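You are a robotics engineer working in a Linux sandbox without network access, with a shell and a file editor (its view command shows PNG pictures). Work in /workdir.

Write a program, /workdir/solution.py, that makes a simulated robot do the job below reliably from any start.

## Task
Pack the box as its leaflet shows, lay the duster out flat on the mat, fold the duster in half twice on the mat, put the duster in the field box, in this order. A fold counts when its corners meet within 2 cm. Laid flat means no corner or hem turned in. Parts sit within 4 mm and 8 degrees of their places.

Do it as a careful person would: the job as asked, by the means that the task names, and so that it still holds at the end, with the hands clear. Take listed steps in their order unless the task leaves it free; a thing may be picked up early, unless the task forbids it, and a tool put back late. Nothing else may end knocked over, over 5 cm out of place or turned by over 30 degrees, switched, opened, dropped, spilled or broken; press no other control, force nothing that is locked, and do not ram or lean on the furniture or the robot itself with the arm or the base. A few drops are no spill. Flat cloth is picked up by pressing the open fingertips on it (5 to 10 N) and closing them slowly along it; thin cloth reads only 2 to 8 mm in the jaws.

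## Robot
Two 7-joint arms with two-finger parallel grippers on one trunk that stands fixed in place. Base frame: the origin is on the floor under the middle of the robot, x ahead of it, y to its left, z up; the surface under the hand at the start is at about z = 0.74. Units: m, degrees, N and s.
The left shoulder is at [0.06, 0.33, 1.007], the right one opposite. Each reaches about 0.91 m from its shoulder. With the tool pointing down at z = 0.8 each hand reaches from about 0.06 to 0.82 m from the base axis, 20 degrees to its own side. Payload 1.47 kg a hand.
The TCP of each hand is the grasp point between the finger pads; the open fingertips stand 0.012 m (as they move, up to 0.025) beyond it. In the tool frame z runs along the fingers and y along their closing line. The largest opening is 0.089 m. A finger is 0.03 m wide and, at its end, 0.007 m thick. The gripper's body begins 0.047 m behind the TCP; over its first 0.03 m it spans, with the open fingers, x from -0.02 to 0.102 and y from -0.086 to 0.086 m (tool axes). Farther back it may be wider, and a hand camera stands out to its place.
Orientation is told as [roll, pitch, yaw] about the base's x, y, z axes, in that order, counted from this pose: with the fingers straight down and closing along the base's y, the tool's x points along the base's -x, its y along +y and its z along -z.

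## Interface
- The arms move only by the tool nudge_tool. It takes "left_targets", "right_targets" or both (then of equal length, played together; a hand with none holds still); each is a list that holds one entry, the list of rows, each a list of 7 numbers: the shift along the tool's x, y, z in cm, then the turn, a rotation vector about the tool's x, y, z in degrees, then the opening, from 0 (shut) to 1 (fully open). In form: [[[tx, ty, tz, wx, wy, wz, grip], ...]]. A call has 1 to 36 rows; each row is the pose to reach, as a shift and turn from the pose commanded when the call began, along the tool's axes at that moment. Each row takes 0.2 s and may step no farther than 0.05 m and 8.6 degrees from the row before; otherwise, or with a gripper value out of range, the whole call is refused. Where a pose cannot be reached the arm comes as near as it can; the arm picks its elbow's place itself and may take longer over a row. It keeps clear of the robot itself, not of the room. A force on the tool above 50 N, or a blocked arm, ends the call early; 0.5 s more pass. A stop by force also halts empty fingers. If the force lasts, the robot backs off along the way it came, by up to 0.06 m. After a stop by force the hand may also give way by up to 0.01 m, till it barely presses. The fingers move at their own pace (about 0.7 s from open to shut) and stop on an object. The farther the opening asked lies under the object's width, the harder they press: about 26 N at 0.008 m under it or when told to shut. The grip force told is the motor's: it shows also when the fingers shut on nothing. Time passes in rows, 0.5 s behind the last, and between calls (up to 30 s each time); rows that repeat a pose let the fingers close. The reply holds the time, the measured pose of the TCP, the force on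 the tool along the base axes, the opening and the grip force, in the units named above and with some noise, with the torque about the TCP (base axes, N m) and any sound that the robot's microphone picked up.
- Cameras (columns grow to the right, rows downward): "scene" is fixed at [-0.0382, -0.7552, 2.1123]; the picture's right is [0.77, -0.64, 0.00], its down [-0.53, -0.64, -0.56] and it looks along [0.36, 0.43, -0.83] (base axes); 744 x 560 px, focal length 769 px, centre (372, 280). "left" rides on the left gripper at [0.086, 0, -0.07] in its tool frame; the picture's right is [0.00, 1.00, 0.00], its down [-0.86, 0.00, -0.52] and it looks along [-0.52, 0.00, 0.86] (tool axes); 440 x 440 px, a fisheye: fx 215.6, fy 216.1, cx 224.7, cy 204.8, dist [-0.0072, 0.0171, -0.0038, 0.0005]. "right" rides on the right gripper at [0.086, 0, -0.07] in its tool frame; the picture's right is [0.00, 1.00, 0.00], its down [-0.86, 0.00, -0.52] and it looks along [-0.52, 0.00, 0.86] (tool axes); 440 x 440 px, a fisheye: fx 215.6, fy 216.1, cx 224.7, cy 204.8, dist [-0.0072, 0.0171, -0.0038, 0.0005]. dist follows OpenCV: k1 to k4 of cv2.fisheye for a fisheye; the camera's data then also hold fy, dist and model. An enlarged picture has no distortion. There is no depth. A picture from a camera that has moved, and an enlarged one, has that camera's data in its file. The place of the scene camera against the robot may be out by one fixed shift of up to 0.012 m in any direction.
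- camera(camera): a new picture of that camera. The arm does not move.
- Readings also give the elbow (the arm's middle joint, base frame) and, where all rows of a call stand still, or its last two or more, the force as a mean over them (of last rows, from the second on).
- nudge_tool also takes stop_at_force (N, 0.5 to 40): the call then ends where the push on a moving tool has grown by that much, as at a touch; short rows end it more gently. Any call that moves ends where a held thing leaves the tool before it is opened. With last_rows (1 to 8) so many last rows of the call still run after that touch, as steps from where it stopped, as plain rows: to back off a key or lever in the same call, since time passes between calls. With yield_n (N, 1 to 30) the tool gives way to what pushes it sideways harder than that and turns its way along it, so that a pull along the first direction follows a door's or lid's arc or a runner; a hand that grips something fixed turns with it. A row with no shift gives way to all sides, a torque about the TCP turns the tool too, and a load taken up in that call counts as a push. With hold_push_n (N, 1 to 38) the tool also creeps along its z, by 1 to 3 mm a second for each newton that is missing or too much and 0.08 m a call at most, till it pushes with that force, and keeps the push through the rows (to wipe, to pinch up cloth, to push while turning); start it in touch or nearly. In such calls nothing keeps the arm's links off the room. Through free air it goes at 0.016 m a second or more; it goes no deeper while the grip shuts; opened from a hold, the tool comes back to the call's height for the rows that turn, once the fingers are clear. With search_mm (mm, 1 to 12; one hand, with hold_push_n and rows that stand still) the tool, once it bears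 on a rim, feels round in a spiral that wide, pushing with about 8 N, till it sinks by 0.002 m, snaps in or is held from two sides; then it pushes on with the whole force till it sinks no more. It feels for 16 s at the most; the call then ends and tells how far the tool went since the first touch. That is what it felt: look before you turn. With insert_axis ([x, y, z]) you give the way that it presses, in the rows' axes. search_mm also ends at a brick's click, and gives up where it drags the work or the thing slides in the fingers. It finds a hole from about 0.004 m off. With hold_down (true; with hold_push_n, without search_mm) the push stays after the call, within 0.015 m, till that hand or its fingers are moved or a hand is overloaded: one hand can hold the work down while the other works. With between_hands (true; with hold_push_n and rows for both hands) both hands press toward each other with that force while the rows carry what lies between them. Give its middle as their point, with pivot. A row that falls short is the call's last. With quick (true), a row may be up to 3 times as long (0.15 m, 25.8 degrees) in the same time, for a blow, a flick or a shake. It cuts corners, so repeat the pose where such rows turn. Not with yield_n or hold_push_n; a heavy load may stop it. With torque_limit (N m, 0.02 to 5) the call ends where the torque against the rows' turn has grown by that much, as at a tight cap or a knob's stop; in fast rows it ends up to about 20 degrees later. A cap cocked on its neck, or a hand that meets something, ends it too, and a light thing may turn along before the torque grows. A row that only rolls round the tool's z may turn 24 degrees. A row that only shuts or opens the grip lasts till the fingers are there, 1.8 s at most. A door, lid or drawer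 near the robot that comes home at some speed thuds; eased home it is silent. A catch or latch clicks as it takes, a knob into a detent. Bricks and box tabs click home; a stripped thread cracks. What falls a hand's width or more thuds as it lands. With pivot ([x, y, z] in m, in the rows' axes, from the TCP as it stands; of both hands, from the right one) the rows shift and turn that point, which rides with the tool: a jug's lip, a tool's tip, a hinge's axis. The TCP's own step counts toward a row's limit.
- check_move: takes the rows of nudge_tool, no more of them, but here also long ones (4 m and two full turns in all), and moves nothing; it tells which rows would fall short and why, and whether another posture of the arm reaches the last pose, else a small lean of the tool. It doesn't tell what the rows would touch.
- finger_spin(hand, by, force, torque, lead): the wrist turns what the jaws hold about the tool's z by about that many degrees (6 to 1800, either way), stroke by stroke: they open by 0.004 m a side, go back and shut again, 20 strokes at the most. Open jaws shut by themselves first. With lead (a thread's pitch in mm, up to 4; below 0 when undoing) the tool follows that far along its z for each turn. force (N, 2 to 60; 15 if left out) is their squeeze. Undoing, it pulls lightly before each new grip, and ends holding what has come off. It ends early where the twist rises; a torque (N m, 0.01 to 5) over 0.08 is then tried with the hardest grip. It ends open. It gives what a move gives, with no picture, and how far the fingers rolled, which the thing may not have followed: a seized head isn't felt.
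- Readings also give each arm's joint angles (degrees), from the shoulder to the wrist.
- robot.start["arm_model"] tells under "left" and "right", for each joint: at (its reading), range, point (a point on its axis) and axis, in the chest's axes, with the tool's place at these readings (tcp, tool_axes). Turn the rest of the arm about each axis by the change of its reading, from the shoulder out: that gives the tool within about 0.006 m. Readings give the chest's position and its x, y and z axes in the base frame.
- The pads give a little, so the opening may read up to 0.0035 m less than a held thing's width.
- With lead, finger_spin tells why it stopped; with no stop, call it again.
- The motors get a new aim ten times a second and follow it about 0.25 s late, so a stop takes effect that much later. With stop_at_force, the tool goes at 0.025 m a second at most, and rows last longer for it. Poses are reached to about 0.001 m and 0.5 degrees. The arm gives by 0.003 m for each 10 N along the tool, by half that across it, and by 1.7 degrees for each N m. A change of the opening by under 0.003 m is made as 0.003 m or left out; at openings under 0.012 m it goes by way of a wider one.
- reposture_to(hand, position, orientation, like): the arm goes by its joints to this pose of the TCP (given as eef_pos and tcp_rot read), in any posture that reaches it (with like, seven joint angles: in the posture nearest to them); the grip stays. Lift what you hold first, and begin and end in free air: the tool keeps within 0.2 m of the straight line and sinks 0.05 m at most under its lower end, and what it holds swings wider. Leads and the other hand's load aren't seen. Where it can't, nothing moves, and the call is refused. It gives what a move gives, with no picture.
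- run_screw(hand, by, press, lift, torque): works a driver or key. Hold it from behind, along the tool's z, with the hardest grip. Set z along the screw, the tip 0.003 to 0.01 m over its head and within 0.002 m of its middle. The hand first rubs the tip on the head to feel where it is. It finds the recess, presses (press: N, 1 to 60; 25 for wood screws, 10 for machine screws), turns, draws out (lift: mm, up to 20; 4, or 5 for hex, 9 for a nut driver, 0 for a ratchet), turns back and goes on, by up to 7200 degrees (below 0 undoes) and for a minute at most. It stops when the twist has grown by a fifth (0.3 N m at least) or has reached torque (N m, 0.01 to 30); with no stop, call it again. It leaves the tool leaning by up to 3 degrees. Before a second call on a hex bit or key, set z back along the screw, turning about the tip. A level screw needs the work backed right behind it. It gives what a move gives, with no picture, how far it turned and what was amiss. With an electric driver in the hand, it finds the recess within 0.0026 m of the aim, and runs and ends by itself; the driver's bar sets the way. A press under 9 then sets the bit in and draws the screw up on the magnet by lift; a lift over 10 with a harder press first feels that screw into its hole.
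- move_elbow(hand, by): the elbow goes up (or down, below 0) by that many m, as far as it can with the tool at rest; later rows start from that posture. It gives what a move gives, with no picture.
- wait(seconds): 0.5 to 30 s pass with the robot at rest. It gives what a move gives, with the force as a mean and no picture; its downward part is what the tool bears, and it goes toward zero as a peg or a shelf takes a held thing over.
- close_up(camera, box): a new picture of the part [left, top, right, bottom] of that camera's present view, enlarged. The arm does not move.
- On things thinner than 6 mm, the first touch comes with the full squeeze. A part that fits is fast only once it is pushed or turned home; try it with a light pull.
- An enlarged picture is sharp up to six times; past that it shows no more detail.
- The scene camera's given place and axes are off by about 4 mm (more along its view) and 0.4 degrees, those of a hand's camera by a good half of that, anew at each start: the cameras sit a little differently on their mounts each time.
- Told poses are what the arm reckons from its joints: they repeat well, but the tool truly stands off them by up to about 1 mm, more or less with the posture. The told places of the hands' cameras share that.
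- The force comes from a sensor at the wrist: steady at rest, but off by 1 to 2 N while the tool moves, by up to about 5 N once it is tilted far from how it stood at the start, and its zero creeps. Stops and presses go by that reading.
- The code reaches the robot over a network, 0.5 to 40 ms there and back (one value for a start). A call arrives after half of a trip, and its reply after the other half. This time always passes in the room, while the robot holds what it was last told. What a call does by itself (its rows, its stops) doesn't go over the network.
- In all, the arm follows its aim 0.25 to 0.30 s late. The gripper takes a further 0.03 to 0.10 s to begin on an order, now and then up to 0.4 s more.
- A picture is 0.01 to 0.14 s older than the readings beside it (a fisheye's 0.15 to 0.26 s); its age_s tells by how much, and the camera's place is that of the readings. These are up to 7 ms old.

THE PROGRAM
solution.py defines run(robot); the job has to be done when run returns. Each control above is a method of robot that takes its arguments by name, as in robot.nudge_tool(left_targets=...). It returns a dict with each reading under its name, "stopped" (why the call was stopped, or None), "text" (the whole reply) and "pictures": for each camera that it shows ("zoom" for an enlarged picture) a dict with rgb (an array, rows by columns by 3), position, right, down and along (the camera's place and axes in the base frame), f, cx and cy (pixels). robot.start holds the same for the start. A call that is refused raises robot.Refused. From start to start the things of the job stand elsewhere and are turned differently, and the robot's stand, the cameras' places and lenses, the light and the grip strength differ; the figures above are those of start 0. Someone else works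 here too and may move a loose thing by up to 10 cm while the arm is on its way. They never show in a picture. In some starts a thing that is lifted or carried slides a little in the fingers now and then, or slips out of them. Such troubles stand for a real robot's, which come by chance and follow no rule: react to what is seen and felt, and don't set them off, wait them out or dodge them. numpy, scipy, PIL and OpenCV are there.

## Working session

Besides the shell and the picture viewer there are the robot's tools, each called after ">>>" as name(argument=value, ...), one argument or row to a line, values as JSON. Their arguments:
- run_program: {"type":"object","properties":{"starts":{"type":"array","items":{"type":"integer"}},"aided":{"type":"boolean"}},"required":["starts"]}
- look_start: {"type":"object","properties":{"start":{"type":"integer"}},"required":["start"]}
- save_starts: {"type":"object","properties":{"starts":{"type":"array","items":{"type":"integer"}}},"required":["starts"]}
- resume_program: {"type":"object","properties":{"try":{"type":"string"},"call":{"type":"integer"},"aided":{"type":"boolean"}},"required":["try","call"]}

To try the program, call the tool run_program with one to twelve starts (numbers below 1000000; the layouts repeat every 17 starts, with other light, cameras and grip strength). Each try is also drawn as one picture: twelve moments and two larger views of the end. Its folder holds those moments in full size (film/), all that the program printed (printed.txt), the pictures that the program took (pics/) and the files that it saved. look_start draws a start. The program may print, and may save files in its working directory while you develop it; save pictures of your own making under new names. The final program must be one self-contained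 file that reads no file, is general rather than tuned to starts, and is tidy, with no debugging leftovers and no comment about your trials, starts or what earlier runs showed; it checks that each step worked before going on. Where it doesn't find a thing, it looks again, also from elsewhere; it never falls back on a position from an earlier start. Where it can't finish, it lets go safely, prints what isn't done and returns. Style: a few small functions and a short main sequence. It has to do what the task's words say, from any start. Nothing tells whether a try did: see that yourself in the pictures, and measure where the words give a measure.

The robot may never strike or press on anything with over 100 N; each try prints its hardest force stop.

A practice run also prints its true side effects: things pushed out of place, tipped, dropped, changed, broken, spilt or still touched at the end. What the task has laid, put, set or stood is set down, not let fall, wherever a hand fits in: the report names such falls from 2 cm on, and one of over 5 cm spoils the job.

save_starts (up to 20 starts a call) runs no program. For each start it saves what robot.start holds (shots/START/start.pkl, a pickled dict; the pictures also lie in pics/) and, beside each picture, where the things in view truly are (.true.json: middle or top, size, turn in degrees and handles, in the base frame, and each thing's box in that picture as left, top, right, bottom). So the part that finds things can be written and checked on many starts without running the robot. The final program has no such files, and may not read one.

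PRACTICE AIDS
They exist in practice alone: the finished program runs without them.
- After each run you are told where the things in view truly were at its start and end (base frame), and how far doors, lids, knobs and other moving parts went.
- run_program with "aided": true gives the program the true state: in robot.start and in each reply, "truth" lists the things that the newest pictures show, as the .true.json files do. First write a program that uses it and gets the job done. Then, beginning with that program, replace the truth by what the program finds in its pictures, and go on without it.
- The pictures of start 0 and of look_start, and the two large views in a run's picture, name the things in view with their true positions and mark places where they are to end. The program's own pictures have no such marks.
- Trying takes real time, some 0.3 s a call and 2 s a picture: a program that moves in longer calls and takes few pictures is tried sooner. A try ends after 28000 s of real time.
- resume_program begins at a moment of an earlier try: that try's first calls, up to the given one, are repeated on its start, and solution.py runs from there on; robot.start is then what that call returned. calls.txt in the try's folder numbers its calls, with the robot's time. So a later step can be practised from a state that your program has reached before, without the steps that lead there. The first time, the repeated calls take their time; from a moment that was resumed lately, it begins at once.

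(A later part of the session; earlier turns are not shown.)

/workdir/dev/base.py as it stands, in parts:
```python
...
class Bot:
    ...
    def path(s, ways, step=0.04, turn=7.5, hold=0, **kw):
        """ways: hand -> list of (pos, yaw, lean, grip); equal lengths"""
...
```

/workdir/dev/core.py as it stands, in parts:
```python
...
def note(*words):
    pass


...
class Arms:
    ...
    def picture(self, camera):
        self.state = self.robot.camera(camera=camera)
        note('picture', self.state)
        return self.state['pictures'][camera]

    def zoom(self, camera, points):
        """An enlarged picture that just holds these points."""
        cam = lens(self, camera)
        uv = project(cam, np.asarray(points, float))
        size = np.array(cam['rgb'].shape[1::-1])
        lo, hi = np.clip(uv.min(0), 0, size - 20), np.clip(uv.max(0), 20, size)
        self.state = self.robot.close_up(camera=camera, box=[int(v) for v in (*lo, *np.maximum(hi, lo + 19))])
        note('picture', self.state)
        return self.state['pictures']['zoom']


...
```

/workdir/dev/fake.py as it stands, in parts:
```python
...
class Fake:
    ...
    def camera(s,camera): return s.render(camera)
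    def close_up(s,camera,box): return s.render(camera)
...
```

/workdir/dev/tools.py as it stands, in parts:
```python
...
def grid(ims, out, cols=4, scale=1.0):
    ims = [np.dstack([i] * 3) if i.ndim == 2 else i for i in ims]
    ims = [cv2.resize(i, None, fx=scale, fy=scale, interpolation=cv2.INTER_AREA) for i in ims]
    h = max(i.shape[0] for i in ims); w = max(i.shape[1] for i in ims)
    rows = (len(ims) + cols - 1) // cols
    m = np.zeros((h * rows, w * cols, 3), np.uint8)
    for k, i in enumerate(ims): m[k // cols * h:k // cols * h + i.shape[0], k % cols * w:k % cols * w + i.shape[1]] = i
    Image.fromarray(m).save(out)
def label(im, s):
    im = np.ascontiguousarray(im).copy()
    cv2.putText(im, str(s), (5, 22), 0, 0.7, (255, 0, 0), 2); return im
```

```bash
cd /workdir; cat dev/debug.py dev/cloth1.py dev/fake.py dev/tools.py dev/mont.py
```

```text
import time as _time
np.set_printoptions(precision=3, suppress=True, linewidth=250)
_T0 = _time.time()
_LOG = open('log.txt', 'w')
def _things(r):
    t = r.get('truth')
    return [] if t is None else t['things'] if isinstance(t, dict) else t
def _find(r, name):
    return [t for t in _things(r) if t['name'] == name]
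_n = [0]
def note(*w):
    if w[0] == 'sent':
        r = w[1]
        extra = [l[:150] for l in r['text'].split('\n') if not l.startswith(('time_s', 'left_', 'right_', 'chest', 'left joints allow', 'right joints allow'))]
        s = f"  [{_time.time()-_T0:.0f}s sim {r['time_s']}] {w[2]} rows " + ' | '.join(f"{h[0]} {r[h+'_eef_pos']} {r[h+'_tcp_rot']} F {r[h+'_force']} w {r[h+'_gripper_width']} gf {r[h+'_grip_force']}" for h in HANDS) + (f'\n  NOTE {extra}' if extra else '')
    elif w[0] == 'picture':
        d = _find(w[1], 'duster')
        s = f"  picture sim {w[1]['time_s']}" + (f" TRUTH {d[0]['own_corners']} open {d[0]['lies_open']} top {d[0]['top_z']}" if d else '')
    else:
        s = ' '.join(str(v) for v in w)
    _LOG.write(s + '\n'); _LOG.flush()
def show(name, im):
    _n[0] += 1
    cv2.imwrite(f'dbg{_n[0]:02d}_{name}.png', im[..., ::-1] if im.ndim == 3 else im)
LONG, SHORT = 0.40, 0.30
MAT = np.array([0.53, 0.60])
TIP = 0.024            # the fingertips' reach beyond the TCP when nearly shut
PINCH = 0.5            # opening for a pinch


def yellowness(rgb):
    r, g, b = cv2.split(cv2.GaussianBlur(rgb.astype(np.float32), (0, 0), 0.8))
    return np.where(g > 0.6 * r, (np.minimum(r, g) - b) / (r + g + b + 15), 0).astype(np.float32)


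def largest(mask):
    labels, n = ndimage.label(mask)
    if n == 0:
        return mask
    return ndimage.binary_fill_holes(labels == 1 + np.argmax(np.bincount(labels.ravel())[1:]))


def box_points(centre, half, z):
    return [[centre[0] + a * half[0], centre[1] + b * half[1], z] for a in (-1, 0, 1) for b in (-1, 0, 1)]


class Outline:
    """The duster's outline on the table, evenly sampled, counterclockwise."""

    def __init__(self, pic, plan, allowed):
        self.image = sample(pic, plan.points)
        self.plan = plan
        self.mask = largest(ndimage.binary_opening((sample(pic, plan.points, yellowness(pic['rgb'])) > 0.11) & allowed, iterations=1))
        self.area = self.mask.sum() * plan.res ** 2
        if self.area < 0.003:
            raise Trouble('the duster is not in sight')
        raw = plan.xy(max(cv2.findContours(self.mask.astype(np.uint8), cv2.RETR_EXTERNAL, cv2.CHAIN_APPROX_NONE)[0], key=len)[:, 0])
        raw = ndimage.gaussian_filter1d(raw, 1.5, axis=0, mode='wrap')
        arc = np.r_[0, np.cumsum(np.linalg.norm(np.diff(raw, axis=0), axis=1))]
        self.rim = np.stack([np.interp(np.arange(0, arc[-1], 0.001), arc, raw[:, i]) for i in (0, 1)], 1)
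        if np.sum(self.rim[:, 0] * np.roll(self.rim[:, 1], -1) - self.rim[:, 1] * np.roll(self.rim[:, 0], -1)) < 0:
            self.rim = self.rim[::-1]
        self.centre = plan.xy(np.argwhere(self.mask).mean(0)[::-1])

    def tips(self, span=30, widest=135):
        """Convex bends of the outline as (point, inward bearing, angle), sharpest first."""
        ahead, behind = (np.roll(self.rim, -k, 0) - self.rim for k in (span, -span))
        first = np.degrees(np.arctan2(ahead[:, 1], ahead[:, 0]))
        angle = (np.degrees(np.arctan2(behind[:, 1], behind[:, 0])) - first) % 360
        peaks = np.flatnonzero((angle == ndimage.minimum_filter1d(angle, span + 1, mode='wrap')) & (angle < widest))
        return [(self.rim[i], first[i] + angle[i] / 2, angle[i]) for i in sorted(peaks, key=lambda i: angle[i])]


def draw(o, marks=()):
    im = o.image.copy()
    px = lambda p: tuple(int(v) for v in ((np.asarray(p[:2]) - o.plan.origin) / o.plan.res)[::-1])
    for p, head, ang in o.tips():
        cv2.circle(im, px(p), 4, (0, 0, 255), 1)
    for p in marks:
        cv2.circle(im, px(p), 9, (255, 0, 0), 2)
    return im[::-1, ::-1]


class Duster:
    def __init__(self, arms, mat):
        self.arms, self.mat = arms, np.asarray(mat)
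        self.plan = Plan(self.mat + [0.03, 0], (0.33, 0.36))
        x, y, _ = np.moveaxis(self.plan.points, 2, 0)
        self.allowed = (y > self.mat[1] - 0.312) & (y < self.mat[1] + 0.33)
        self.inner = {h: SIDE[h] for h in HANDS}

    def yaw(self, hand, heading, at):
        """The wrist's yaw with which the finger that stands on the cloth lies toward the heading."""
        middle = azimuth(hand, at) + 180
        return middle + wrap(heading - 90 * self.inner[hand] - middle)

    def parked(self, hand):
        return pose([0.42, self.mat[1] + 0.38 * SIDE[hand], 1.02], 180, grip=1)

    def viewpoint(self, hand, centre, height=1.12):
        p = np.array([centre[0] + 0.0, centre[1] + 0.08 * SIDE[hand], height])
        p[:2] = centre + np.array([0.0, 0.06 * SIDE[hand]])
        return pose(p, 180 + 90 * SIDE[hand], lean_to_reach(hand, p, 0.63), 1)

    def look(self, hand, centre, half):
        return Outline(self.arms.zoom(hand, box_points(centre, half, TABLE)), self.plan, self.allowed)

    def pinch(self, spots, inset=0.035):
        """spots: hand -> (point on the outline, heading into the cloth)."""
        arms, low = self.arms, {}
        for h, (p, heading) in spots.items():
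            at = np.r_[p + unit(heading) * (inset - PINCH * FULL_OPEN / 2), TABLE + TIP + 0.006]
            low[h] = pose(at, self.yaw(h, heading, at), grip=PINCH)
        up = np.array([0, 0, 1, 0, 0, 0, 0.0])
        note('pinch', low)
        arms.move({h: [q + 0.1 * up] for h, q in low.items()}, quick=True)
        arms.move({h: [q + 0.02 * up, q] for h, q in low.items()})
        arms.send({h: [q] * 2 for h, q in low.items()}, hold_push_n=6)
        rows = {}
        for h, (p, heading) in spots.items():
            q = arms.now(h)
            rows[h] = [np.r_[q[:2] + unit(heading) * PINCH * FULL_OPEN / 2 * t, q[2:6], PINCH * (1 - t)] for t in np.arange(1, 8) / 7]
            rows[h] += [rows[h][-1] + [0, 0, 0.0002, 0, 0, 0, 0]]
        arms.send(rows, hold_push_n=6)

    def holds(self, hand):
        return self.arms.width(hand) > 0.0007

    def hang_length(self, holder):
        arms, viewer = self.arms, OTHER[holder]
        top = arms.pos(holder) + TIP * arms.axes(holder)[:, 2]
        pic = arms.picture(viewer)
        across = unit(bearing(top - pic['position']) + 90)
        u, z = np.meshgrid(np.arange(-0.13, 0.13, 0.002), np.arange(top[2], TABLE - 0.06, -0.002))
        points = np.dstack([top[0] + u * across[0], top[1] + u * across[1], z])
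        mask = largest(sample(pic, points, yellowness(pic['rgb'])) > 0.13)
        show('hang', sample(pic, points))
        return top[2] - z[mask].min() if mask.any() else 0.0

    def trail(self, holder):
        """Hangs the duster from one hand and drags its lowest tip over the mat; returns the hang and that tip."""
        arms, viewer, s = self.arms, OTHER[holder], SIDE[holder]
        top = np.array([0.46, self.mat[1] - 0.06 * s, 1.29])
        yaw = self.yaw(holder, -90 * s, top)
        if abs(yaw - arms.now(holder)[3]) > 120 or abs(wrap(yaw)) < 45:
            self.inner[holder] *= -1
            yaw = self.yaw(holder, -90 * s, top)
        watch = pose([0.45, self.mat[1] - 0.36 * s, 1.04], 180 - 90 * s, (0, 28 * s), 1)
        mid = (arms.pos(holder) + top) / 2
        arms.move({holder: [arms.but(holder, mid), pose(top, yaw, lean_to_reach(holder, top))], viewer: [watch]})
        length = self.hang_length(holder)
        note('hang', length)
        touch = TABLE + TIP + length
        a = np.array([0.46, top[1], min(top[2], touch + 0.03)])
        b = np.array([0.46, self.mat[1] + 0.25 * s, touch - 0.15])
        view = self.viewpoint(viewer, np.array([0.46, self.mat[1] - 0.12 * s]), 1.04)
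        arms.move({holder: [pose(q, yaw, lean_to_reach(holder, q)) for q in (a, b)], viewer: [watch, view]}, step=0.035)
        o = self.look(viewer, [0.46, self.mat[1] + 0.02 * s], (0.17, 0.19))
        end = o.rim[np.argmax(np.linalg.norm(o.rim - b[:2], axis=1) * (s * (o.rim[:, 1] - b[1]) < 0))]
        near = [t for t in o.tips() if dist(t[0], end) < 0.02]
        p, heading = near[0][:2] if near else (end, bearing(b[:2] - end))
        show('trail', draw(o, [p]))
        return length, (p, heading)

    def stretch(self, x, z, guess, headings):
        """Lifts the duster between both hands and pulls it taut; returns the hands' distance."""
        arms = self.arms
        def poses(span):
            at = {h: [x, self.mid + SIDE[h] * span / 2, z] for h in HANDS}
            return {h: [pose(at[h], self.yaw(h, headings[h], at[h]))] for h in HANDS}
        arms.move(poses(guess - 0.05), step=0.04)
        arms.move(poses(guess + 0.07), step=0.005, stop_at_force=2.5)
        span = dist(arms.pos('left'), arms.pos('right'))
        note('stretched', span, 'guess', guess)
        return span

    def lay(self, x, drop, slack=0.004):
        arms, ways = self.arms, {}
        for h in HANDS:
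            q = arms.now(h)
            y = q[1] - SIDE[h] * slack
            way = np.sign(x - q[0])
            ways[h] = [arms.but(h, [q[0] + 0.02 * way, y, TABLE + TIP + drop]), arms.but(h, [x - 0.05 * way, y, TABLE + TIP + 0.025]), arms.but(h, [x, y, TABLE + TIP + 0.004])]
        arms.move(ways, step=0.03)

    def release(self, hands):
        arms = self.arms
        arms.move({h: [arms.but(h, arms.pos(h) + [0, 0, 0.001], grip=0.25), arms.but(h, arms.pos(h) + [0, 0, 0.003], grip=PINCH),
                       arms.but(h, arms.pos(h) + [0, 0, 0.005], grip=PINCH), arms.but(h, arms.pos(h) + [0, 0, 0.09], grip=PINCH)] for h in hands}, step=0.03)

    def survey(self, hand, park=True):
        ways = {hand: [self.viewpoint(hand, np.array([0.45, self.mid]))]}
        if park:
            ways[OTHER[hand]] = [self.parked(OTHER[hand])]
        self.arms.move(ways, quick=True)
        return self.look(hand, [0.47, self.mid], (0.24, 0.26))


def run(robot):
    arms = Arms(robot)
    d = Duster(arms, _find(robot.start, 'mat')[0]['top'][:2])
    d.mid = max(0.04, d.mat[1] - 0.04)
    arms.move({'left': [d.viewpoint('left', np.array([0.55, d.mat[1]]))], 'right': [d.parked('right')]}, quick=True)
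    o = d.look('left', [0.62, d.mat[1]], (0.2, 0.22))
    best = None
    for p, heading, angle in o.tips():
        for h in HANDS:
            at = np.r_[p + unit(heading) * 0.02, 0.87]
            if wrist_span(h, at) < 0.635 and p[0] < 0.71:
                score = dist(p, o.centre) - angle * 0.001 - 0.1 * wrist_span(h, at)
                if best is None or score > best[0]:
                    best = (score, h, p, heading)
    _, holder, p, heading = best
    show('heap', draw(o, [p]))
    for inner in (1, -1):
        d.inner[holder] = inner
        y = d.yaw(holder, heading, p)
        if abs(y - azimuth(holder, p) - 180) < 165 and (p[0] < 0.62 or abs(y - 180) > 80):
            break
    if holder == 'right':
        arms.move({'left': [d.parked('left')]}, quick=True)
    d.pinch({holder: (p, heading)})
    for k in range(4):
        length, spot = d.trail(holder)
        picker = OTHER[holder]
        d.inner[picker] = SIDE[picker]
        d.pinch({picker: spot})
        if length > 0.43 and k > 0 or length > 0.47:
            break
        low = arms.but(holder, np.r_[arms.pos(holder)[:2], 0.85], lean=(0, 0))
        arms.move({holder: [low, low + [0, 0, 0, 0, 0, 0, 1], low + [0, 0, 0.02, 0, 0, 0, 1], low + [0, 0, 0.1, 0, 0, 0, 1]]})
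        holder = picker
    span = d.stretch(0.62, 1.05, length - 0.035, {'left': -90, 'right': 90})
    d.lay(0.30, 0.24)
    d.release([holder])
    keeper, picker = picker, holder
    arms.move({picker: [d.viewpoint(picker, np.array([0.45, d.mid + 0.05 * SIDE[picker]]))]}, quick=True)
    o = d.look(picker, [0.45, d.mid], (0.22, 0.27))
    held = arms.pos(keeper)[:2]
    tips = [t for t in o.tips() if t[0][0] > held[0] + 0.1]
    p, heading, angle = min(tips, key=lambda t: abs(dist(t[0], held) - 0.37) + 0.0005 * abs(t[2] - 90))
    note('W tips', [(t[0], round(dist(t[0], held), 3), round(t[2])) for t in o.tips()])
    show('W', draw(o, [p]))
    d.inner[picker] = SIDE[picker]
    d.pinch({picker: (p, heading)})
    span = d.stretch(0.29, 1.10, dist(p, held) - 0.025, {'left': -135, 'right': 135})
    d.lay(0.63, 0.29)
    d.release(HANDS)
    o = d.survey('left')
    note('area', o.area, [(t[0], round(t[2])) for t in o.tips()])
    spots = {h: max(o.tips(), key=lambda t: t[0] @ [-1, SIDE[h]])[:2] for h in HANDS}
    show('pass1', draw(o, [s[0] for s in spots.values()]))
    d.inner = dict(SIDE)
    d.pinch(spots)
    span = d.stretch(0.62, 1.10, dist(spots['left'][0], spots['right'][0]) - 0.045, {'left': -45, 'right': 45})
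    d.lay(0.28, 0.29)
    d.release(HANDS)
    o = d.survey('left')
    note('area', o.area, [(t[0], round(t[2])) for t in o.tips()])
    show('pass2', draw(o))
"""Kinematic stand-in: catches syntax/logic errors and step limits before a slow run."""
import sys, pickle, json, os, numpy as np
from scipy.spatial.transform import Rotation as Rot
R0=np.diag([-1.,1,-1])
class Refused(Exception): pass
class Fake:
    Refused=Refused
    def __init__(s, n=15):
        s.start=pickle.load(open(f'/workdir/shots/{n}/start.pkl','rb'))
        s.start['truth']=json.load(open(f'/workdir/shots/{n}/pics/000_scene.true.json'))['things']
        s.st=dict(s.start); s.t=0; s.calls=0
    def nudge_tool(s, left_targets=None, right_targets=None, **kw):
        st=dict(s.st); k=3 if kw.get('quick') else 1; n=0
        assert not (left_targets and right_targets) or len(left_targets[0])==len(right_targets[0])
        for h,t in (('left',left_targets),('right',right_targets)):
            if t is None: continue
            rows=np.array(t[0]); assert 1<=len(rows)<=36, len(rows); n=len(rows)
            p0=np.array(st[h+'_eef_pos']); A=Rot.from_euler('xyz',st[h+'_tcp_rot'],degrees=True).as_matrix()@R0
            pp,RR=p0,A; q=list(st[h+'_joint angles']); sg=1 if h=='left' else -1
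            sh=np.array([0.06,0.33*sg,1.007])
            for r in rows:
                p=p0+A@r[:3]/100; R=A@Rot.from_rotvec(r[3:6],degrees=True).as_matrix()
                rv=Rot.from_matrix(RR.T@R).as_rotvec(degrees=True)
                assert np.linalg.norm(p-pp)<=0.05*k and np.linalg.norm(rv)<=8.6*k, (np.linalg.norm(p-pp),rv)
                az=lambda p: np.degrees(np.arctan2(p[1]-sh[1],p[0]-sh[0]))
                q[6]+=sg*(-rv[2]-(az(p)-az(pp)))
                z=R[:,2]; w=p-0.247*z-sh; span=np.hypot(w@z,np.linalg.norm(w-(w@z)*z)-0.076)
                if span>0.642: print('REACH',h,p.round(3),round(span,3))
                if abs(q[6])>176: print('Q7',h,p.round(3),round(q[6]))
                assert 0<=r[6]<=1
                pp,RR=p,R
            st[h+'_eef_pos']=pp.round(4).tolist(); st[h+'_tcp_rot']=Rot.from_matrix(RR@R0).as_euler('xyz',degrees=True).round(1).tolist()
            st[h+'_gripper_width']=max(0.003,rows[-1,6]*0.0887); st[h+'_joint angles']=q
        s.t+=0.2*n+0.5; st['time_s']=round(s.t,1); s.st=st; s.calls+=1
        return st
    def render(s, cam, **kw):
        sys.path.insert(0,'/workdir/dev')
        st=dict(s.st); A=Rot.from_euler('xyz',st[cam+'_tcp_rot'],degrees=True).as_matrix()@R0 if cam!='scene' else None
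        pic=dict(position=np.array([0.47,0.05,1.5]),right=np.array([0,-1.,0]),down=np.array([-1.,0,0]),along=np.array([0,0,-1.]),f=500,cx=220,cy=220)
        import cv2
        im=np.full((440,440,3),100,np.uint8); cv2.fillPoly(im,[np.array([[90,120],[350,120],[350,320],[90,320]])],(160,130,40)); pic['rgb']=im
        st['pictures']={cam:pic,'zoom':pic}; return st
    def camera(s,camera): return s.render(camera)
    def close_up(s,camera,box): return s.render(camera)
    def wait(s,seconds): return s.st
if __name__=='__main__':
    os.makedirs('/workdir/tmp/fake',exist_ok=True); os.chdir('/workdir/tmp/fake')
    g={}; exec(compile(open('/workdir/solution.py').read(),'solution.py','exec'),g)
    f=Fake(int(sys.argv[1]) if len(sys.argv)>1 else 15); g['run'](f); print('sim',f.t,'calls',f.calls)
import json, glob, os, pickle
import numpy as np, cv2
from PIL import Image
def load(png):
    d = json.load(open(png[:-4] + '.json'))
    for k in ('position', 'right', 'down', 'along', 'dist'):
        if k in d: d[k] = np.array(d[k])
    d['rgb'] = np.array(Image.open(png).convert('RGB'))
    return d
def grid(ims, out, cols=4, scale=1.0):
    ims = [np.dstack([i] * 3) if i.ndim == 2 else i for i in ims]
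    ims = [cv2.resize(i, None, fx=scale, fy=scale, interpolation=cv2.INTER_AREA) for i in ims]
    h = max(i.shape[0] for i in ims); w = max(i.shape[1] for i in ims)
    rows = (len(ims) + cols - 1) // cols
    m = np.zeros((h * rows, w * cols, 3), np.uint8)
    for k, i in enumerate(ims): m[k // cols * h:k // cols * h + i.shape[0], k % cols * w:k % cols * w + i.shape[1]] = i
    Image.fromarray(m).save(out)
def label(im, s):
    im = np.ascontiguousarray(im).copy()
    cv2.putText(im, str(s), (5, 22), 0, 0.7, (255, 0, 0), 2); return im
import sys
from PIL import Image
def mont(files, out, cols=3, scale=1.0):
    ims=[Image.open(f).convert('RGB') for f in files]
    ims=[i.resize((int(i.width*scale),int(i.height*scale)),Image.LANCZOS) for i in ims]
    w=max(i.width for i in ims);h=max(i.height for i in ims)
    rows=(len(ims)+cols-1)//cols
    m=Image.new('RGB',(w*cols,h*rows))
    for k,i in enumerate(ims): m.paste(i,((k%cols)*w,(k//cols)*h))
    m.save(out)
if __name__=='__main__':
    mont(sys.argv[4:],sys.argv[1],int(sys.argv[2]),float(sys.argv[3]))
```

```bash
cd /workdir; python3 - <<'E'
import re
s=open('dev/core.py').read()
s=s.replace("""        self.state = self.robot.camera(camera=camera)
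        note('picture', self.state)
        return self.state['pictures'][camera]""","""        reply = self.robot.camera(camera=camera)
        note('picture', reply)
        return reply['pictures'][camera]""")
s=s.replace("""        self.state = self.robot.close_up(camera=camera, box=[int(v) for v in (*lo, *np.maximum(hi, lo + 19))])
        note('picture', self.state)
        return self.state['pictures']['zoom']""","""        reply = self.robot.close_up(camera=camera, box=[int(v) for v in (*lo, *np.maximum(hi, lo + 19))])
        note('picture', reply)
        return reply['pictures']['zoom']""")
open('dev/core.py','w').write(s)
s=open('dev/debug.py').read()
s=s.replace("""f"  picture sim {w[1]['time_s']}" +""",'''"  picture" +''')
open('dev/debug.py','w').write(s)
s=open('dev/fake.py').read()
s=s.replace("st['pictures']={cam:pic,'zoom':pic}; return st","return {'pictures':{cam:pic,'zoom':pic},'text':'','stopped':None}")
open('dev/fake.py','w').write(s)
open('dev/guard.py','w').write('''

_run = run
def run(robot):
    try:
        _run(robot)
    except Exception:
        import traceback
        note(traceback.format_exc())
        print('EXC', traceback.format_exc().strip().split('\\n')[-1][:100])
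''')
E
cat dev/core.py dev/debug.py dev/cloth1.py dev/guard.py > solution.py; python3 dev/fake.py; tail -5 tmp/fake/log.txt | cut -c1-300
```

```text
REACH left [ 0.612 -0.139  0.87 ] 0.657
REACH left [ 0.612 -0.139  0.83 ] 0.652
REACH left [ 0.612 -0.139  0.79 ] 0.649
REACH left [ 0.612 -0.139  0.77 ] 0.648
REACH left [ 0.612 -0.139  0.77 ] 0.648
REACH left [ 0.612 -0.139  0.77 ] 0.648
REACH left [ 0.61  -0.136  0.77 ] 0.645
sim 74.4 calls 36
  [0s sim 71.4] 17 rows l [0.28, 0.2454, 0.768] [0.0, 0.0, -135.0] F [0.0, 0.0, 0.0] w 0.003 gf 0.0 | r [0.28, -0.1654, 0.768] [0.0, 0.0, 135.0] F [0.0, 0.0, 0.0] w 0.003 gf 0.0
  [0s sim 73.1] 6 rows l [0.28, 0.2454, 0.858] [0.0, 0.0, -135.0] F [0.0, 0.0, 0.0] w 0.04435 gf 0.0 | r [0.28, -0.1654, 0.858] [0.0, 0.0, 135.0] F [0.0, 0.0, 0.0] w 0.04435 gf 0.0
  [0s sim 74.4] 4 rows l [0.45, 0.1, 1.12] [0.0, 0.0, -90.0] F [0.0, 0.0, 0.0] w 0.0887 gf 0.0 | r [0.42, -0.356, 1.02] [0.0, 0.0, 180.0] F [0.0, 0.0, 0.0] w 0.0887 gf 0.0
  picture
area 0.121476 [(array([ 0.318, -0.148]), 93), (array([0.318, 0.246]), 93), (array([0.621, 0.246]), 93), (array([ 0.621, -0.148]), 95)]
```

View /workdir/start0/pics/000_scene.png

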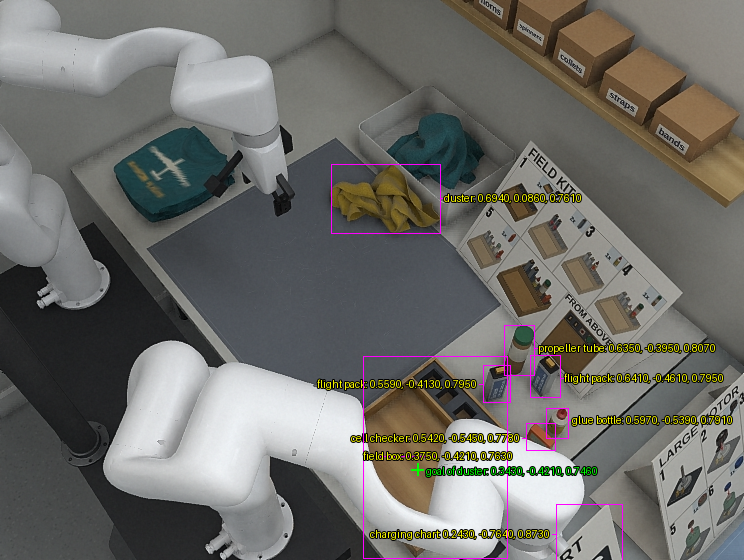

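>>> run_program(
  starts=[0,1,3,4,6,7,9,15],
  aided=true,
)

```text
start 0: the program ran to its end; ended at 63 s after 35 calls; force stops 0; side effects: pit cloth is still touched; picture: runs/007_start0/film.png
truly, at the start (base frame, m): flight pack middle [0.559, -0.413, 0.795], turned 65.0 degrees; flight pack middle [0.641, -0.461, 0.795], turned 174.0 degrees; glue bottle middle [0.597, -0.539, 0.791], turned -156.0 degrees; propeller tube middle [0.635, -0.395, 0.807], turned -169.0 degrees; cell checker middle [0.542, -0.545, 0.778], turned 3.0 degrees; duster middle [0.694, 0.086, 0.761], its own corners [[0.65, 0.173, 0.741], [0.605, 0.092, 0.754], [0.756, -0.012, 0.8], [0.741, 0.162, 0.745]], 17% lying open; mat top [0.482, 0.024, 0.74], turned -90.0 degrees; field box top [0.343, -0.421, 0.746], turned -90.0 degrees; charging chart middle [0.243, -0.764, 0.873], turned 0.0 degrees; field box middle [0.375, -0.421, 0.763], turned -90.0 degrees
truly, at the end (base frame, m): flight pack middle [0.559, -0.413, 0.795], turned 65.0 degrees; flight pack middle [0.641, -0.461, 0.795], turned 174.0 degrees; glue bottle middle [0.597, -0.539, 0.791], turned -156.0 degrees; propeller tube middle [0.635, -0.395, 0.807], turned -169.0 degrees; cell checker middle [0.542, -0.545, 0.778], turned 3.0 degrees; duster middle [0.464, 0.326, 0.758], its own corners [[0.534, 0.276, 0.755], [0.277, 0.31, 0.741], [0.579, 0.295, 0.743], [0.457, 0.29, 0.744]], 22% lying open; mat top [0.482, 0.024, 0.74], turned -90.0 degrees; field box top [0.345, -0.429, 0.746], turned -89.0 degrees; folded teal t-shirt middle [0.372, 0.455, 0.75], turned -95.0 degrees; folded teal t-shirt middle [0.374, 0.468, 0.771], turned -93.0 degrees; teal t-shirt middle [0.881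, 0.114, 0.779], its own corners (two of the hem, then the upper outer ends) [[0.8, 0.119, 0.746], [0.876, 0.137, 0.745], [0.897, 0.015, 0.745], [0.82, 0.187, 0.747]], the middle of its top edge [0.973, 0.061, 0.746], 17% lying open; laundry tub middle [0.872, 0.104, 0.782], turned -90.0 degrees
EXC Refused: row 1 steps farther than a row can; nothing moved

start 1: the program ran to its end; ended at 83 s after 43 calls; force stops 0; side effects: none; picture: runs/007_start1/film.png
truly, at the start (base frame, m): flight pack middle [0.572, -0.334, 0.795], turned -120.0 degrees; flight pack middle [0.675, -0.358, 0.795], turned 35.0 degrees; glue bottle middle [0.562, -0.432, 0.791], turned 102.0 degrees; propeller tube middle [0.646, -0.458, 0.807], turned 151.0 degrees; cell checker middle [0.619, -0.533, 0.778], turned 120.0 degrees; duster middle [0.592, 0.066, 0.761], its own corners [[0.542, 0.159, 0.741], [0.497, 0.099, 0.747], [0.696, -0.058, 0.741], [0.589, 0.12, 0.749]], 20% lying open; mat top [0.482, 0.024, 0.74], turned -90.0 degrees; field box top [0.343, -0.421, 0.746], turned -90.0 degrees; charging chart middle [0.243, -0.764, 0.873], turned 0.0 degrees; field box middle [0.375, -0.421, 0.763], turned -90.0 degrees
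truly, at the end (base frame, m): flight pack middle [0.572, -0.334, 0.795], turned -120.0 degrees; flight pack middle [0.675, -0.358, 0.795], turned 35.0 degrees; glue bottle middle [0.562, -0.432, 0.791], turned 102.0 degrees; propeller tube middle [0.646, -0.458, 0.807], turned 151.0 degrees; cell checker middle [0.619, -0.533, 0.778], turned 120.0 degrees; duster middle [0.409, 0.037, 0.741], its own corners [[0.563, 0.242, 0.741], [0.26, 0.235, 0.741], [0.256, -0.163, 0.741], [0.554, -0.157, 0.741]], 98% lying open; mat top [0.482, 0.024, 0.74], turned -90.0 degrees; field box top [0.343, -0.421, 0.746], turned -90.0 degrees; field box middle [0.375, -0.421, 0.763], turned -90.0 degrees; field box leaflet middle [0.831, -0.359, 0.873], turned -97.0 degrees

start 3: the program ran to its end; ended at 99 s after 51 calls; force stops 0; side effects: none; picture: runs/007_start3/film.png
truly, at the start (base frame, m): flight pack middle [0.554, -0.442, 0.795], turned -119.0 degrees; flight pack middle [0.633, -0.552, 0.795], turned -25.0 degrees; glue bottle middle [0.626, -0.492, 0.791], turned 41.0 degrees; propeller tube middle [0.604, -0.364, 0.807], turned 176.0 degrees; cell checker middle [0.622, -0.287, 0.778], turned -72.0 degrees; duster middle [0.666, 0.005, 0.762], its own corners [[0.605, 0.087, 0.741], [0.569, 0.022, 0.747], [0.776, -0.113, 0.746], [0.716, 0.078, 0.741]], 19% lying open; mat top [0.482, 0.024, 0.74], turned -90.0 degrees; field box top [0.344, -0.421, 0.746], turned -90.0 degrees; charging chart middle [0.243, -0.764, 0.873], turned 0.0 degrees; field box middle [0.375, -0.421, 0.763], turned -90.0 degrees; folded teal t-shirt middle [0.378, 0.461, 0.771], turned -89.0 degrees
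truly, at the end (base frame, m): flight pack middle [0.554, -0.442, 0.795], turned -119.0 degrees; flight pack middle [0.633, -0.552, 0.795], turned -25.0 degrees; glue bottle middle [0.626, -0.492, 0.791], turned 41.0 degrees; propeller tube middle [0.604, -0.364, 0.807], turned 176.0 degrees; cell checker middle [0.622, -0.287, 0.778], turned -72.0 degrees; duster middle [0.412, 0.054, 0.743], its own corners [[0.532, 0.259, 0.741], [0.284, 0.226, 0.741], [0.291, -0.147, 0.741], [0.513, -0.141, 0.746]], 91% lying open; mat top [0.482, 0.024, 0.74], turned -90.0 degrees; field box top [0.344, -0.421, 0.746], turned -90.0 degrees; field box middle [0.375, -0.421, 0.763], turned -90.0 degrees

start 4: the program ran to its end; ended at 98 s after 51 calls; force stops 0; side effects: none; picture: runs/007_start4/film.png
truly, at the start (base frame, m): flight pack middle [0.573, -0.399, 0.795], turned -76.0 degrees; flight pack middle [0.629, -0.392, 0.795], turned -90.0 degrees; glue bottle middle [0.649, -0.498, 0.791], turned 60.0 degrees; propeller tube middle [0.657, -0.307, 0.807], turned -171.0 degrees; cell checker middle [0.582, -0.488, 0.778], turned 131.0 degrees; duster middle [0.688, 0.021, 0.763], its own corners [[0.624, 0.107, 0.741], [0.597, 0.017, 0.748], [0.799, -0.068, 0.741], [0.64, 0.078, 0.784]], 18% lying open; mat top [0.482, 0.024, 0.74], turned -90.0 degrees; field box top [0.343, -0.421, 0.746], turned -90.0 degrees; field box middle [0.375, -0.421, 0.763], turned -90.0 degrees; field box leaflet middle [0.861, -0.318, 0.873], turned -95.0 degrees; teal t-shirt middle [0.881, 0.114, 0.779], its own corners (two of the hem, then the upper outer ends) [[0.8, 0.119, 0.746], [0.876, 0.137, 0.745], [0.897, 0.015, 0.745], [0.82, 0.187, 0.747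]], the middle of its top edge [0.973, 0.061, 0.746], 17% lying open; laundry tub middle [0.872, 0.104, 0.782], turned -90.0 degrees; folded teal t-shirt middle [0.378, 0.461, 0.771], turned -89.0 degrees; folded teal t-shirt middle [0.376, 0.453, 0.75], turned -91.0 degrees
truly, at the end (base frame, m): flight pack middle [0.573, -0.399, 0.795], turned -76.0 degrees; flight pack middle [0.629, -0.392, 0.795], turned -90.0 degrees; glue bottle middle [0.649, -0.498, 0.791], turned 60.0 degrees; propeller tube middle [0.657, -0.307, 0.807], turned -171.0 degrees; cell checker middle [0.582, -0.488, 0.778], turned 131.0 degrees; duster middle [0.416, 0.031, 0.741], its own corners [[0.579, 0.229, 0.743], [0.274, 0.233, 0.741], [0.258, -0.166, 0.741], [0.562, -0.174, 0.741]], 99% lying open; mat top [0.482, 0.024, 0.74], turned -90.0 degrees; field box top [0.343, -0.421, 0.746], turned -90.0 degrees; field box middle [0.375, -0.421, 0.763], turned -90.0 degrees

start 6: the program ran to its end; ended at 99 s after 51 calls; force stops 0; side effects: none; picture: runs/007_start6/film.png
truly, at the start (base frame, m): flight pack middle [0.563, -0.31, 0.795], turned 49.0 degrees; flight pack middle [0.556, -0.393, 0.795], turned 65.0 degrees; glue bottle middle [0.686, -0.542, 0.791], turned -160.0 degrees; propeller tube middle [0.649, -0.461, 0.807], turned 117.0 degrees; cell checker middle [0.677, -0.316, 0.778], turned -128.0 degrees; duster middle [0.652, 0.01, 0.763], its own corners [[0.598, 0.089, 0.741], [0.559, 0.022, 0.747], [0.758, -0.084, 0.763], [0.623, 0.066, 0.781]], 18% lying open; mat top [0.482, 0.024, 0.74], turned -90.0 degrees; field box top [0.343, -0.421, 0.746], turned -90.0 degrees; charging chart middle [0.243, -0.764, 0.873],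 turned 0.0 degrees; field box middle [0.375, -0.421, 0.763], turned -90.0 degrees
truly, at the end (base frame, m): flight pack middle [0.563, -0.31, 0.795], turned 49.0 degrees; flight pack middle [0.556, -0.393, 0.795], turned 65.0 degrees; glue bottle middle [0.686, -0.542, 0.791], turned -160.0 degrees; propeller tube middle [0.649, -0.461, 0.807], turned 117.0 degrees; cell checker middle [0.677, -0.316, 0.778], turned -128.0 degrees; duster middle [0.392, 0.05, 0.742], its own corners [[0.531, 0.263, 0.741], [0.263, 0.204, 0.741], [0.256, -0.153, 0.754], [0.557, -0.137, 0.741]], 96% lying open; mat top [0.482, 0.024, 0.74], turned -90.0 degrees; field box top [0.343, -0.421, 0.746], turned -90.0 degrees; field box middle [0.375, -0.421, 0.763], turned -90.0 degrees

start 7: the program ran to its end; ended at 86 s after 43 calls; force stops 0; side effects: none; picture: runs/007_start7/film.png
truly, at the start (base frame, m): flight pack middle [0.472, -0.585, 0.795], turned -90.0 degrees; flight pack middle [0.597, -0.318, 0.795], turned 163.0 degrees; glue bottle middle [0.671, -0.346, 0.791], turned 14.0 degrees; propeller tube middle [0.554, -0.459, 0.807], turned 107.0 degrees; cell checker middle [0.664, -0.404, 0.778], turned 81.0 degrees; duster middle [0.58, 0.056, 0.76], its own corners [[0.527, 0.15, 0.741], [0.481, 0.082, 0.748], [0.683, -0.082, 0.741], [0.572, 0.126, 0.747]], 20% lying open; mat top [0.482, 0.024, 0.74], turned -90.0 degrees; field box top [0.343, -0.421, 0.746], turned -90.0 degrees; charging chart middle [0.243, -0.764, 0.873], turned 0.0 degrees; field box middle [0.375, -0.421, 0.763], turned -90.0 degrees
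truly, at the end (base frame, m): flight pack middle [0.472, -0.585, 0.795], turned -90.0 degrees; flight pack middle [0.597, -0.318, 0.795], turned 163.0 degrees; glue bottle middle [0.671, -0.346, 0.791], turned 14.0 degrees; propeller tube middle [0.554, -0.459, 0.807], turned 107.0 degrees; cell checker middle [0.664, -0.404, 0.778], turned 81.0 degrees; duster middle [0.412, 0.038, 0.741], its own corners [[0.564, 0.243, 0.745], [0.265, 0.237, 0.741], [0.258, -0.162, 0.75], [0.547, -0.143, 0.741]], 98% lying open; mat top [0.482, 0.024, 0.74], turned -90.0 degrees; field box top [0.343, -0.421, 0.746], turned -90.0 degrees; field box middle [0.375, -0.421, 0.763], turned -90.0 degrees

start 9: the program ran to its end; ended at 105 s after 46 calls; force stops 0; side effects: none; picture: runs/007_start9/film.png
truly, at the start (base frame, m): flight pack middle [0.635, -0.551, 0.795], turned 59.0 degrees; flight pack middle [0.504, -0.59, 0.795], turned -6.0 degrees; glue bottle middle [0.565, -0.504, 0.791], turned -115.0 degrees; propeller tube middle [0.555, -0.348, 0.807], turned 18.0 degrees; cell checker middle [0.601, -0.406, 0.778], turned 90.0 degrees; duster middle [0.575, 0.004, 0.76], its own corners [[0.536, 0.104, 0.741], [0.478, 0.043, 0.741], [0.647, -0.127, 0.741], [0.701, 0.019, 0.741]], 22% lying open; mat top [0.482, 0.024, 0.74], turned -90.0 degrees; field box top [0.343, -0.421, 0.746], turned -90.0 degrees; charging chart middle [0.243, -0.764, 0.873], turned 0.0 degrees; field box middle [0.375, -0.421, 0.763], turned -90.0 degrees
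truly, at the end (base frame, m): flight pack middle [0.635, -0.551, 0.795], turned 59.0 degrees; flight pack middle [0.504, -0.59, 0.795], turned -6.0 degrees; glue bottle middle [0.565, -0.504, 0.791], turned -115.0 degrees; propeller tube middle [0.555, -0.348, 0.807], turned 18.0 degrees; cell checker middle [0.601, -0.406, 0.778], turned 90.0 degrees; duster middle [0.478, 0.009, 0.756], its own corners [[0.257, -0.015, 0.752], [0.535, -0.007, 0.766], [0.479, 0.128, 0.751], [0.604, 0.081, 0.763]], 32% lying open; mat top [0.482, 0.024, 0.74], turned -90.0 degrees; field box top [0.343, -0.421, 0.746], turned -90.0 degrees; field box middle [0.375, -0.421, 0.763], turned -90.0 degrees

start 15: the program ran to its end; ended at 97 s after 50 calls; force stops 0; side effects: none; picture: runs/007_start15/film.png
truly, at the start (base frame, m): flight pack middle [0.558, -0.376, 0.795], turned 163.0 degrees; flight pack middle [0.67, -0.433, 0.795], turned 2.0 degrees; glue bottle middle [0.695, -0.307, 0.791], turned 88.0 degrees; propeller tube middle [0.64, -0.329, 0.807], turned -62.0 degrees; cell checker middle [0.545, -0.591, 0.778], turned 18.0 degrees; duster middle [0.614, 0.017, 0.761], its own corners [[0.553, 0.107, 0.741], [0.524, 0.035, 0.745], [0.737, -0.085, 0.741], [0.591, 0.059, 0.781]], 18% lying open; mat top [0.482, 0.024, 0.74], turned -90.0 degrees; field box top [0.344, -0.421, 0.746], turned -90.0 degrees; field box middle [0.375, -0.421, 0.763], turned -90.0 degrees
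truly, at the end (base frame, m): flight pack middle [0.558, -0.376, 0.795], turned 163.0 degrees; flight pack middle [0.67, -0.433, 0.795], turned 2.0 degrees; glue bottle middle [0.695, -0.307, 0.791], turned 88.0 degrees; propeller tube middle [0.64, -0.329, 0.807], turned -62.0 degrees; cell checker middle [0.545, -0.591, 0.778], turned 18.0 degrees; duster middle [0.476, 0.212, 0.752], its own corners [[0.532, 0.31, 0.741], [0.275, 0.233, 0.741], [0.524, 0.145, 0.741], [0.623, 0.107, 0.741]], 37% lying open; mat top [0.482, 0.024, 0.74], turned -90.0 degrees; field box top [0.344, -0.421, 0.746], turned -90.0 degrees; field box middle [0.375, -0.421, 0.763], turned -90.0 degrees
```

```bash
cd /workdir; for s in 0 1 3 4 6 7 9 15; do echo $s $(ls runs/007_start$s | grep dbg | tr '\n' ' '); grep -E '^(hang|stretched|area|short)' runs/007_start$s/log.txt | cut -c1-150; done
cat > dev/sheet.py <<'E'
import sys,glob,re
sys.path.insert(0,'/workdir/dev')
from tools import *
# usage: sheet.py out run starts(comma) pattern(regex) scale cols
out,run,starts,pat,scale=sys.argv[1:6]
rows=[]
for s in starts.split(','):
    fs=[f for f in sorted(glob.glob(f'/workdir/runs/{run}_start{s}/dbg*.png')) if re.search(pat,f.split('/')[-1])]
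    rows.append([label(np.array(Image.open(f).convert('RGB')),f"{s} {f.split('/')[-1][3:-4]}") for f in fs])
if len(sys.argv)>6:
    ims=[i for r in rows for i in r]; cols=int(sys.argv[6])
else:
    cols=max(len(r) for r in rows); ims=[i for r in rows for i in r+[np.zeros((8,8,3),np.uint8)]*(cols-len(r))]
grid(ims,out,cols,float(scale))
E
python3 dev/sheet.py tmp/a.png 007 0,9,15,3 'heap|trail|W|pass' 0.36
```

```text
0 dbg01_heap.png dbg02_hang.png dbg03_trail.png dbg04_hang.png dbg05_trail.png dbg06_W.png
hang 0.39600000000000035
hang 0.5860000000000005
stretched 0.6211002898083368 guess 0.5510000000000005
short {'right': (array([  0.538,   0.175,   0.956, 212.9  ,   0.306,   0.079,   0.6  ]), array([  0.558,   0.227,   0.92 , 239.271,  -0.08 ,  -0.02 , 
short {'right': (array([  0.538,   0.177,   0.953, 213.9  ,   0.388,   0.14 ,   0.5  ]), array([  0.584,   0.302,   0.77 , 276.614,   0.   ,   0.   , 
1 dbg01_heap.png dbg02_hang.png dbg03_trail.png dbg04_W.png dbg05_pass1.png dbg06_pass2.png
hang 0.5240000000000005
short {'left': (array([  0.62 ,   0.28 ,   1.048, 180.1  ,  -0.2  ,  -0.2  ,   0.   ]), array([  0.62,   0.32,   1.05, 180.  ,   0.  ,   0.  ,   0.  ]
stretched 0.48160818099363717 guess 0.48900000000000043
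short {'left': (array([  0.29 ,   0.226,   1.1  , 135.099,   0.071,  -0.353,   0.   ]), array([  0.29 ,   0.248,   1.1  , 135.   ,   0.   ,  -0.   ,  
stretched 0.37210013437245626 guess 0.3456561662160362
area 0.119457 [(array([0.361, 0.24 ]), 99), (array([0.636, 0.234]), 102), (array([ 0.355, -0.163]), 104)]
short {'left': (array([  0.62 ,   0.228,   1.1  , 224.701,   0.069,  -0.354,   0.   ]), array([  0.62 ,   0.254,   1.1  , 225.   ,   0.   ,   0.   ,  
stretched 0.37620240562760887 guess 0.35753602201911805
area 0.13061599999999998 [(array([0.564, 0.242]), 102), (array([ 0.263, -0.168]), 116), (array([0.263, 0.235]), 129), (array([ 0.556, -0.16 ]), 134)]
3 dbg01_heap.png dbg02_hang.png dbg03_trail.png dbg04_hang.png dbg05_trail.png dbg06_W.png dbg07_pass1.png dbg08_pass2.png
hang 0.4280000000000004
hang 0.4300000000000004
short {'left': (array([  0.62 ,   0.259,   1.05 , 180.   ,   0.1  ,  -0.   ,   0.   ]), array([  0.62 ,   0.273,   1.05 , 180.   ,   0.   ,   0.   ,  
stretched 0.4394000227583062 guess 0.39500000000000035
stretched 0.32580044505801403 guess 0.2557935541493292
area 0.07804599999999999 [(array([0.505, 0.224]), 100), (array([ 0.368, -0.135]), 101), (array([0.639, 0.205]), 108), (array([ 0.634, -0.154]), 132), 
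short {'left': (array([  0.62 ,   0.234,   1.1  , 225.   ,  -0.212,  -0.212,   0.   ]), array([  0.62 ,   0.245,   1.1  , 225.   ,   0.   ,   0.   ,  
stretched 0.3876010319903702 guess 0.3398998775722438
short {'left': (array([  0.282,   0.231,   0.766, 225.   ,   0.212,   0.071,   0.   ]), array([  0.28 ,   0.23 ,   0.768, 225.   ,  -0.212,  -0.212,  
area 0.11868 [(array([0.544, 0.256]), 95), (array([ 0.537, -0.159]), 107), (array([ 0.278, -0.156]), 108), (array([0.256, 0.215]), 131)]
4 dbg01_heap.png dbg02_hang.png dbg03_trail.png dbg04_hang.png dbg05_trail.png dbg06_W.png dbg07_pass1.png dbg08_pass2.png
hang 0.40400000000000036
hang 0.4620000000000004
short {'left': (array([  0.62 ,   0.27 ,   1.048, 179.8  ,  -0.   ,  -0.1  ,   0.   ]), array([  0.62 ,   0.289,   1.05 , 180.   ,   0.   ,   0.   ,  
stretched 0.4631027747703527 guess 0.4270000000000004
short {'left': (array([  0.29 ,   0.226,   1.099, 135.   ,   0.071,  -0.071,   0.   ]), array([  0.29 ,   0.252,   1.1  , 135.   ,   0.   ,  -0.   ,  
stretched 0.37160006727663547 guess 0.35449908881054326
area 0.13047999999999998 [(array([0.345, 0.239]), 100), (array([0.654, 0.243]), 100), (array([ 0.34 , -0.164]), 104), (array([ 0.634, -0.171]), 115)]
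short {'left': (array([  0.62 ,   0.232,   1.099, 224.9  ,   0.141,  -0.   ,   0.   ]), array([  0.62 ,   0.254,   1.1  , 225.   ,   0.   ,   0.   ,  
stretched 0.38290104465775493 guess 0.35813670739121717
area 0.132427 [(array([0.578, 0.23 ]), 102), (array([ 0.258, -0.166]), 114), (array([ 0.554, -0.18 ]), 116), (array([0.268, 0.232]), 125)]
6 dbg01_heap.png dbg02_hang.png dbg03_trail.png dbg04_hang.png dbg05_trail.png dbg06_W.png dbg07_pass1.png dbg08_pass2.png
hang 0.4220000000000004
hang 0.5240000000000005
short {'left': (array([  0.62 ,   0.288,   1.048, 179.801,  -0.6  ,  -0.098,   0.   ]), array([  0.62,   0.32,   1.05, 180.  ,   0.  ,   0.  ,   0.  ]
stretched 0.4989029264295811 guess 0.48900000000000043
short {'left': (array([  0.29 ,   0.223,   1.098, 134.801,  -0.495,   0.072,   0.   ]), array([  0.29 ,   0.242,   1.1  , 135.   ,   0.   ,   0.   ,  
stretched 0.3650013698604431 guess 0.3347771456657441
area 0.12442299999999999 [(array([0.653, 0.233]), 92), (array([ 0.34, -0.16]), 100), (array([0.398, 0.245]), 115), (array([ 0.637, -0.165]), 120), (ar
short {'left': (array([  0.62 ,   0.222,   1.099, 224.8  ,  -0.07 ,   0.212,   0.   ]), array([  0.62 ,   0.257,   1.1  , 225.   ,   0.   ,   0.   ,  
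stretched 0.364400219538902 guess 0.36462613921353487
area 0.127476 [(array([ 0.253, -0.159]), 98), (array([0.531, 0.263]), 101), (array([ 0.55 , -0.143]), 118), (array([0.23 , 0.191]), 121)]
7 dbg01_heap.png dbg02_hang.png dbg03_trail.png dbg04_W.png dbg05_pass1.png dbg06_pass2.png
hang 0.5200000000000005
short {'left': (array([  0.619,   0.286,   1.048, 179.9  ,  -0.101,  -0.3  ,   0.   ]), array([  0.62 ,   0.318,   1.05 , 180.   ,   0.   ,   0.   ,  
stretched 0.493409941124011 guess 0.48500000000000043
short {'left': (array([  0.291,   0.231,   1.099, 134.9  ,   0.071,   0.071,   0.   ]), array([  0.29 ,   0.253,   1.1  , 135.   ,   0.   ,   0.   ,  
stretched 0.3807029682048723 guess 0.356826577624632
area 0.12388099999999999 [(array([ 0.351, -0.186]), 85), (array([0.633, 0.227]), 98), (array([0.348, 0.221]), 99), (array([ 0.631, -0.176]), 120)]
short {'left': (array([  0.62 ,   0.228,   1.099, 224.8  ,   0.07 ,  -0.071,   0.   ]), array([  0.62 ,   0.256,   1.1  , 225.   ,   0.   ,   0.   ,  
stretched 0.37610001329433634 guess 0.36290045930432424
area 0.12841 [(array([ 0.259, -0.168]), 104), (array([0.561, 0.242]), 105), (array([ 0.54 , -0.169]), 126)]
9 dbg01_heap.png dbg02_hang.png dbg03_trail.png dbg04_W.png dbg05_pass1.png dbg06_pass2.png
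hang 0.5240000000000005
stretched 0.5587007159472771 guess 0.48900000000000043
stretched 0.322003058991681 guess 0.25169936372859913
area 0.053736 [(array([0.413, 0.039]), 94), (array([0.669, 0.168]), 94), (array([0.448, 0.146]), 95), (array([ 0.602, -0.142]), 110), (array([0.654, 0
short {'left': (array([  0.469,   0.124,   0.767, 207.031,  -0.964,  -2.512,   0.   ]), array([  0.62 ,   0.049,   1.1  , 225.   ,   0.   ,   0.   ,  
stretched 0.13769629624648586 guess 0.06778165323600752
area 0.043197 [(array([0.61 , 0.069]), 84), (array([ 0.564, -0.112]), 88), (array([ 0.255, -0.022]), 90), (array([0.48 , 0.123]), 108)]
15 dbg01_heap.png dbg02_hang.png dbg03_trail.png dbg04_hang.png dbg05_trail.png dbg06_W.png dbg07_pass1.png dbg08_pass2.png
hang 0.4320000000000004
hang 0.49800000000000044
short {'left': (array([  0.619,   0.273,   1.048, 179.8  ,  -0.101,  -0.2  ,   0.   ]), array([  0.62 ,   0.307,   1.05 , 180.   ,  -0.   ,   0.   ,  
stretched 0.4681024887778316 guess 0.4630000000000004
short {'left': (array([  0.291,   0.222,   1.099, 135.   ,  -0.   ,  -0.141,   0.   ]), array([  0.29 ,   0.243,   1.1  , 135.   ,   0.   ,   0.   ,  
stretched 0.36400446425833843 guess 0.33566217896573414
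area 0.12149399999999999 [(array([ 0.333, -0.146]), 92), (array([0.652, 0.237]), 102), (array([0.405, 0.261]), 114), (array([ 0.635, -0.166]), 118)]
short {'left': (array([  0.619,   0.256,   1.1  , 224.8  ,  -0.141,   0.   ,   0.   ]), array([  0.62 ,   0.259,   1.1  , 225.   ,   0.   ,   0.   ,  
stretched 0.43200015046293677 guess 0.36812859884570714
area 0.048125 [(array([0.643, 0.144]), 84), (array([0.589, 0.282]), 112), (array([0.25 , 0.228]), 113), (array([0.586, 0.105]), 116), (array([0.532, 0
```

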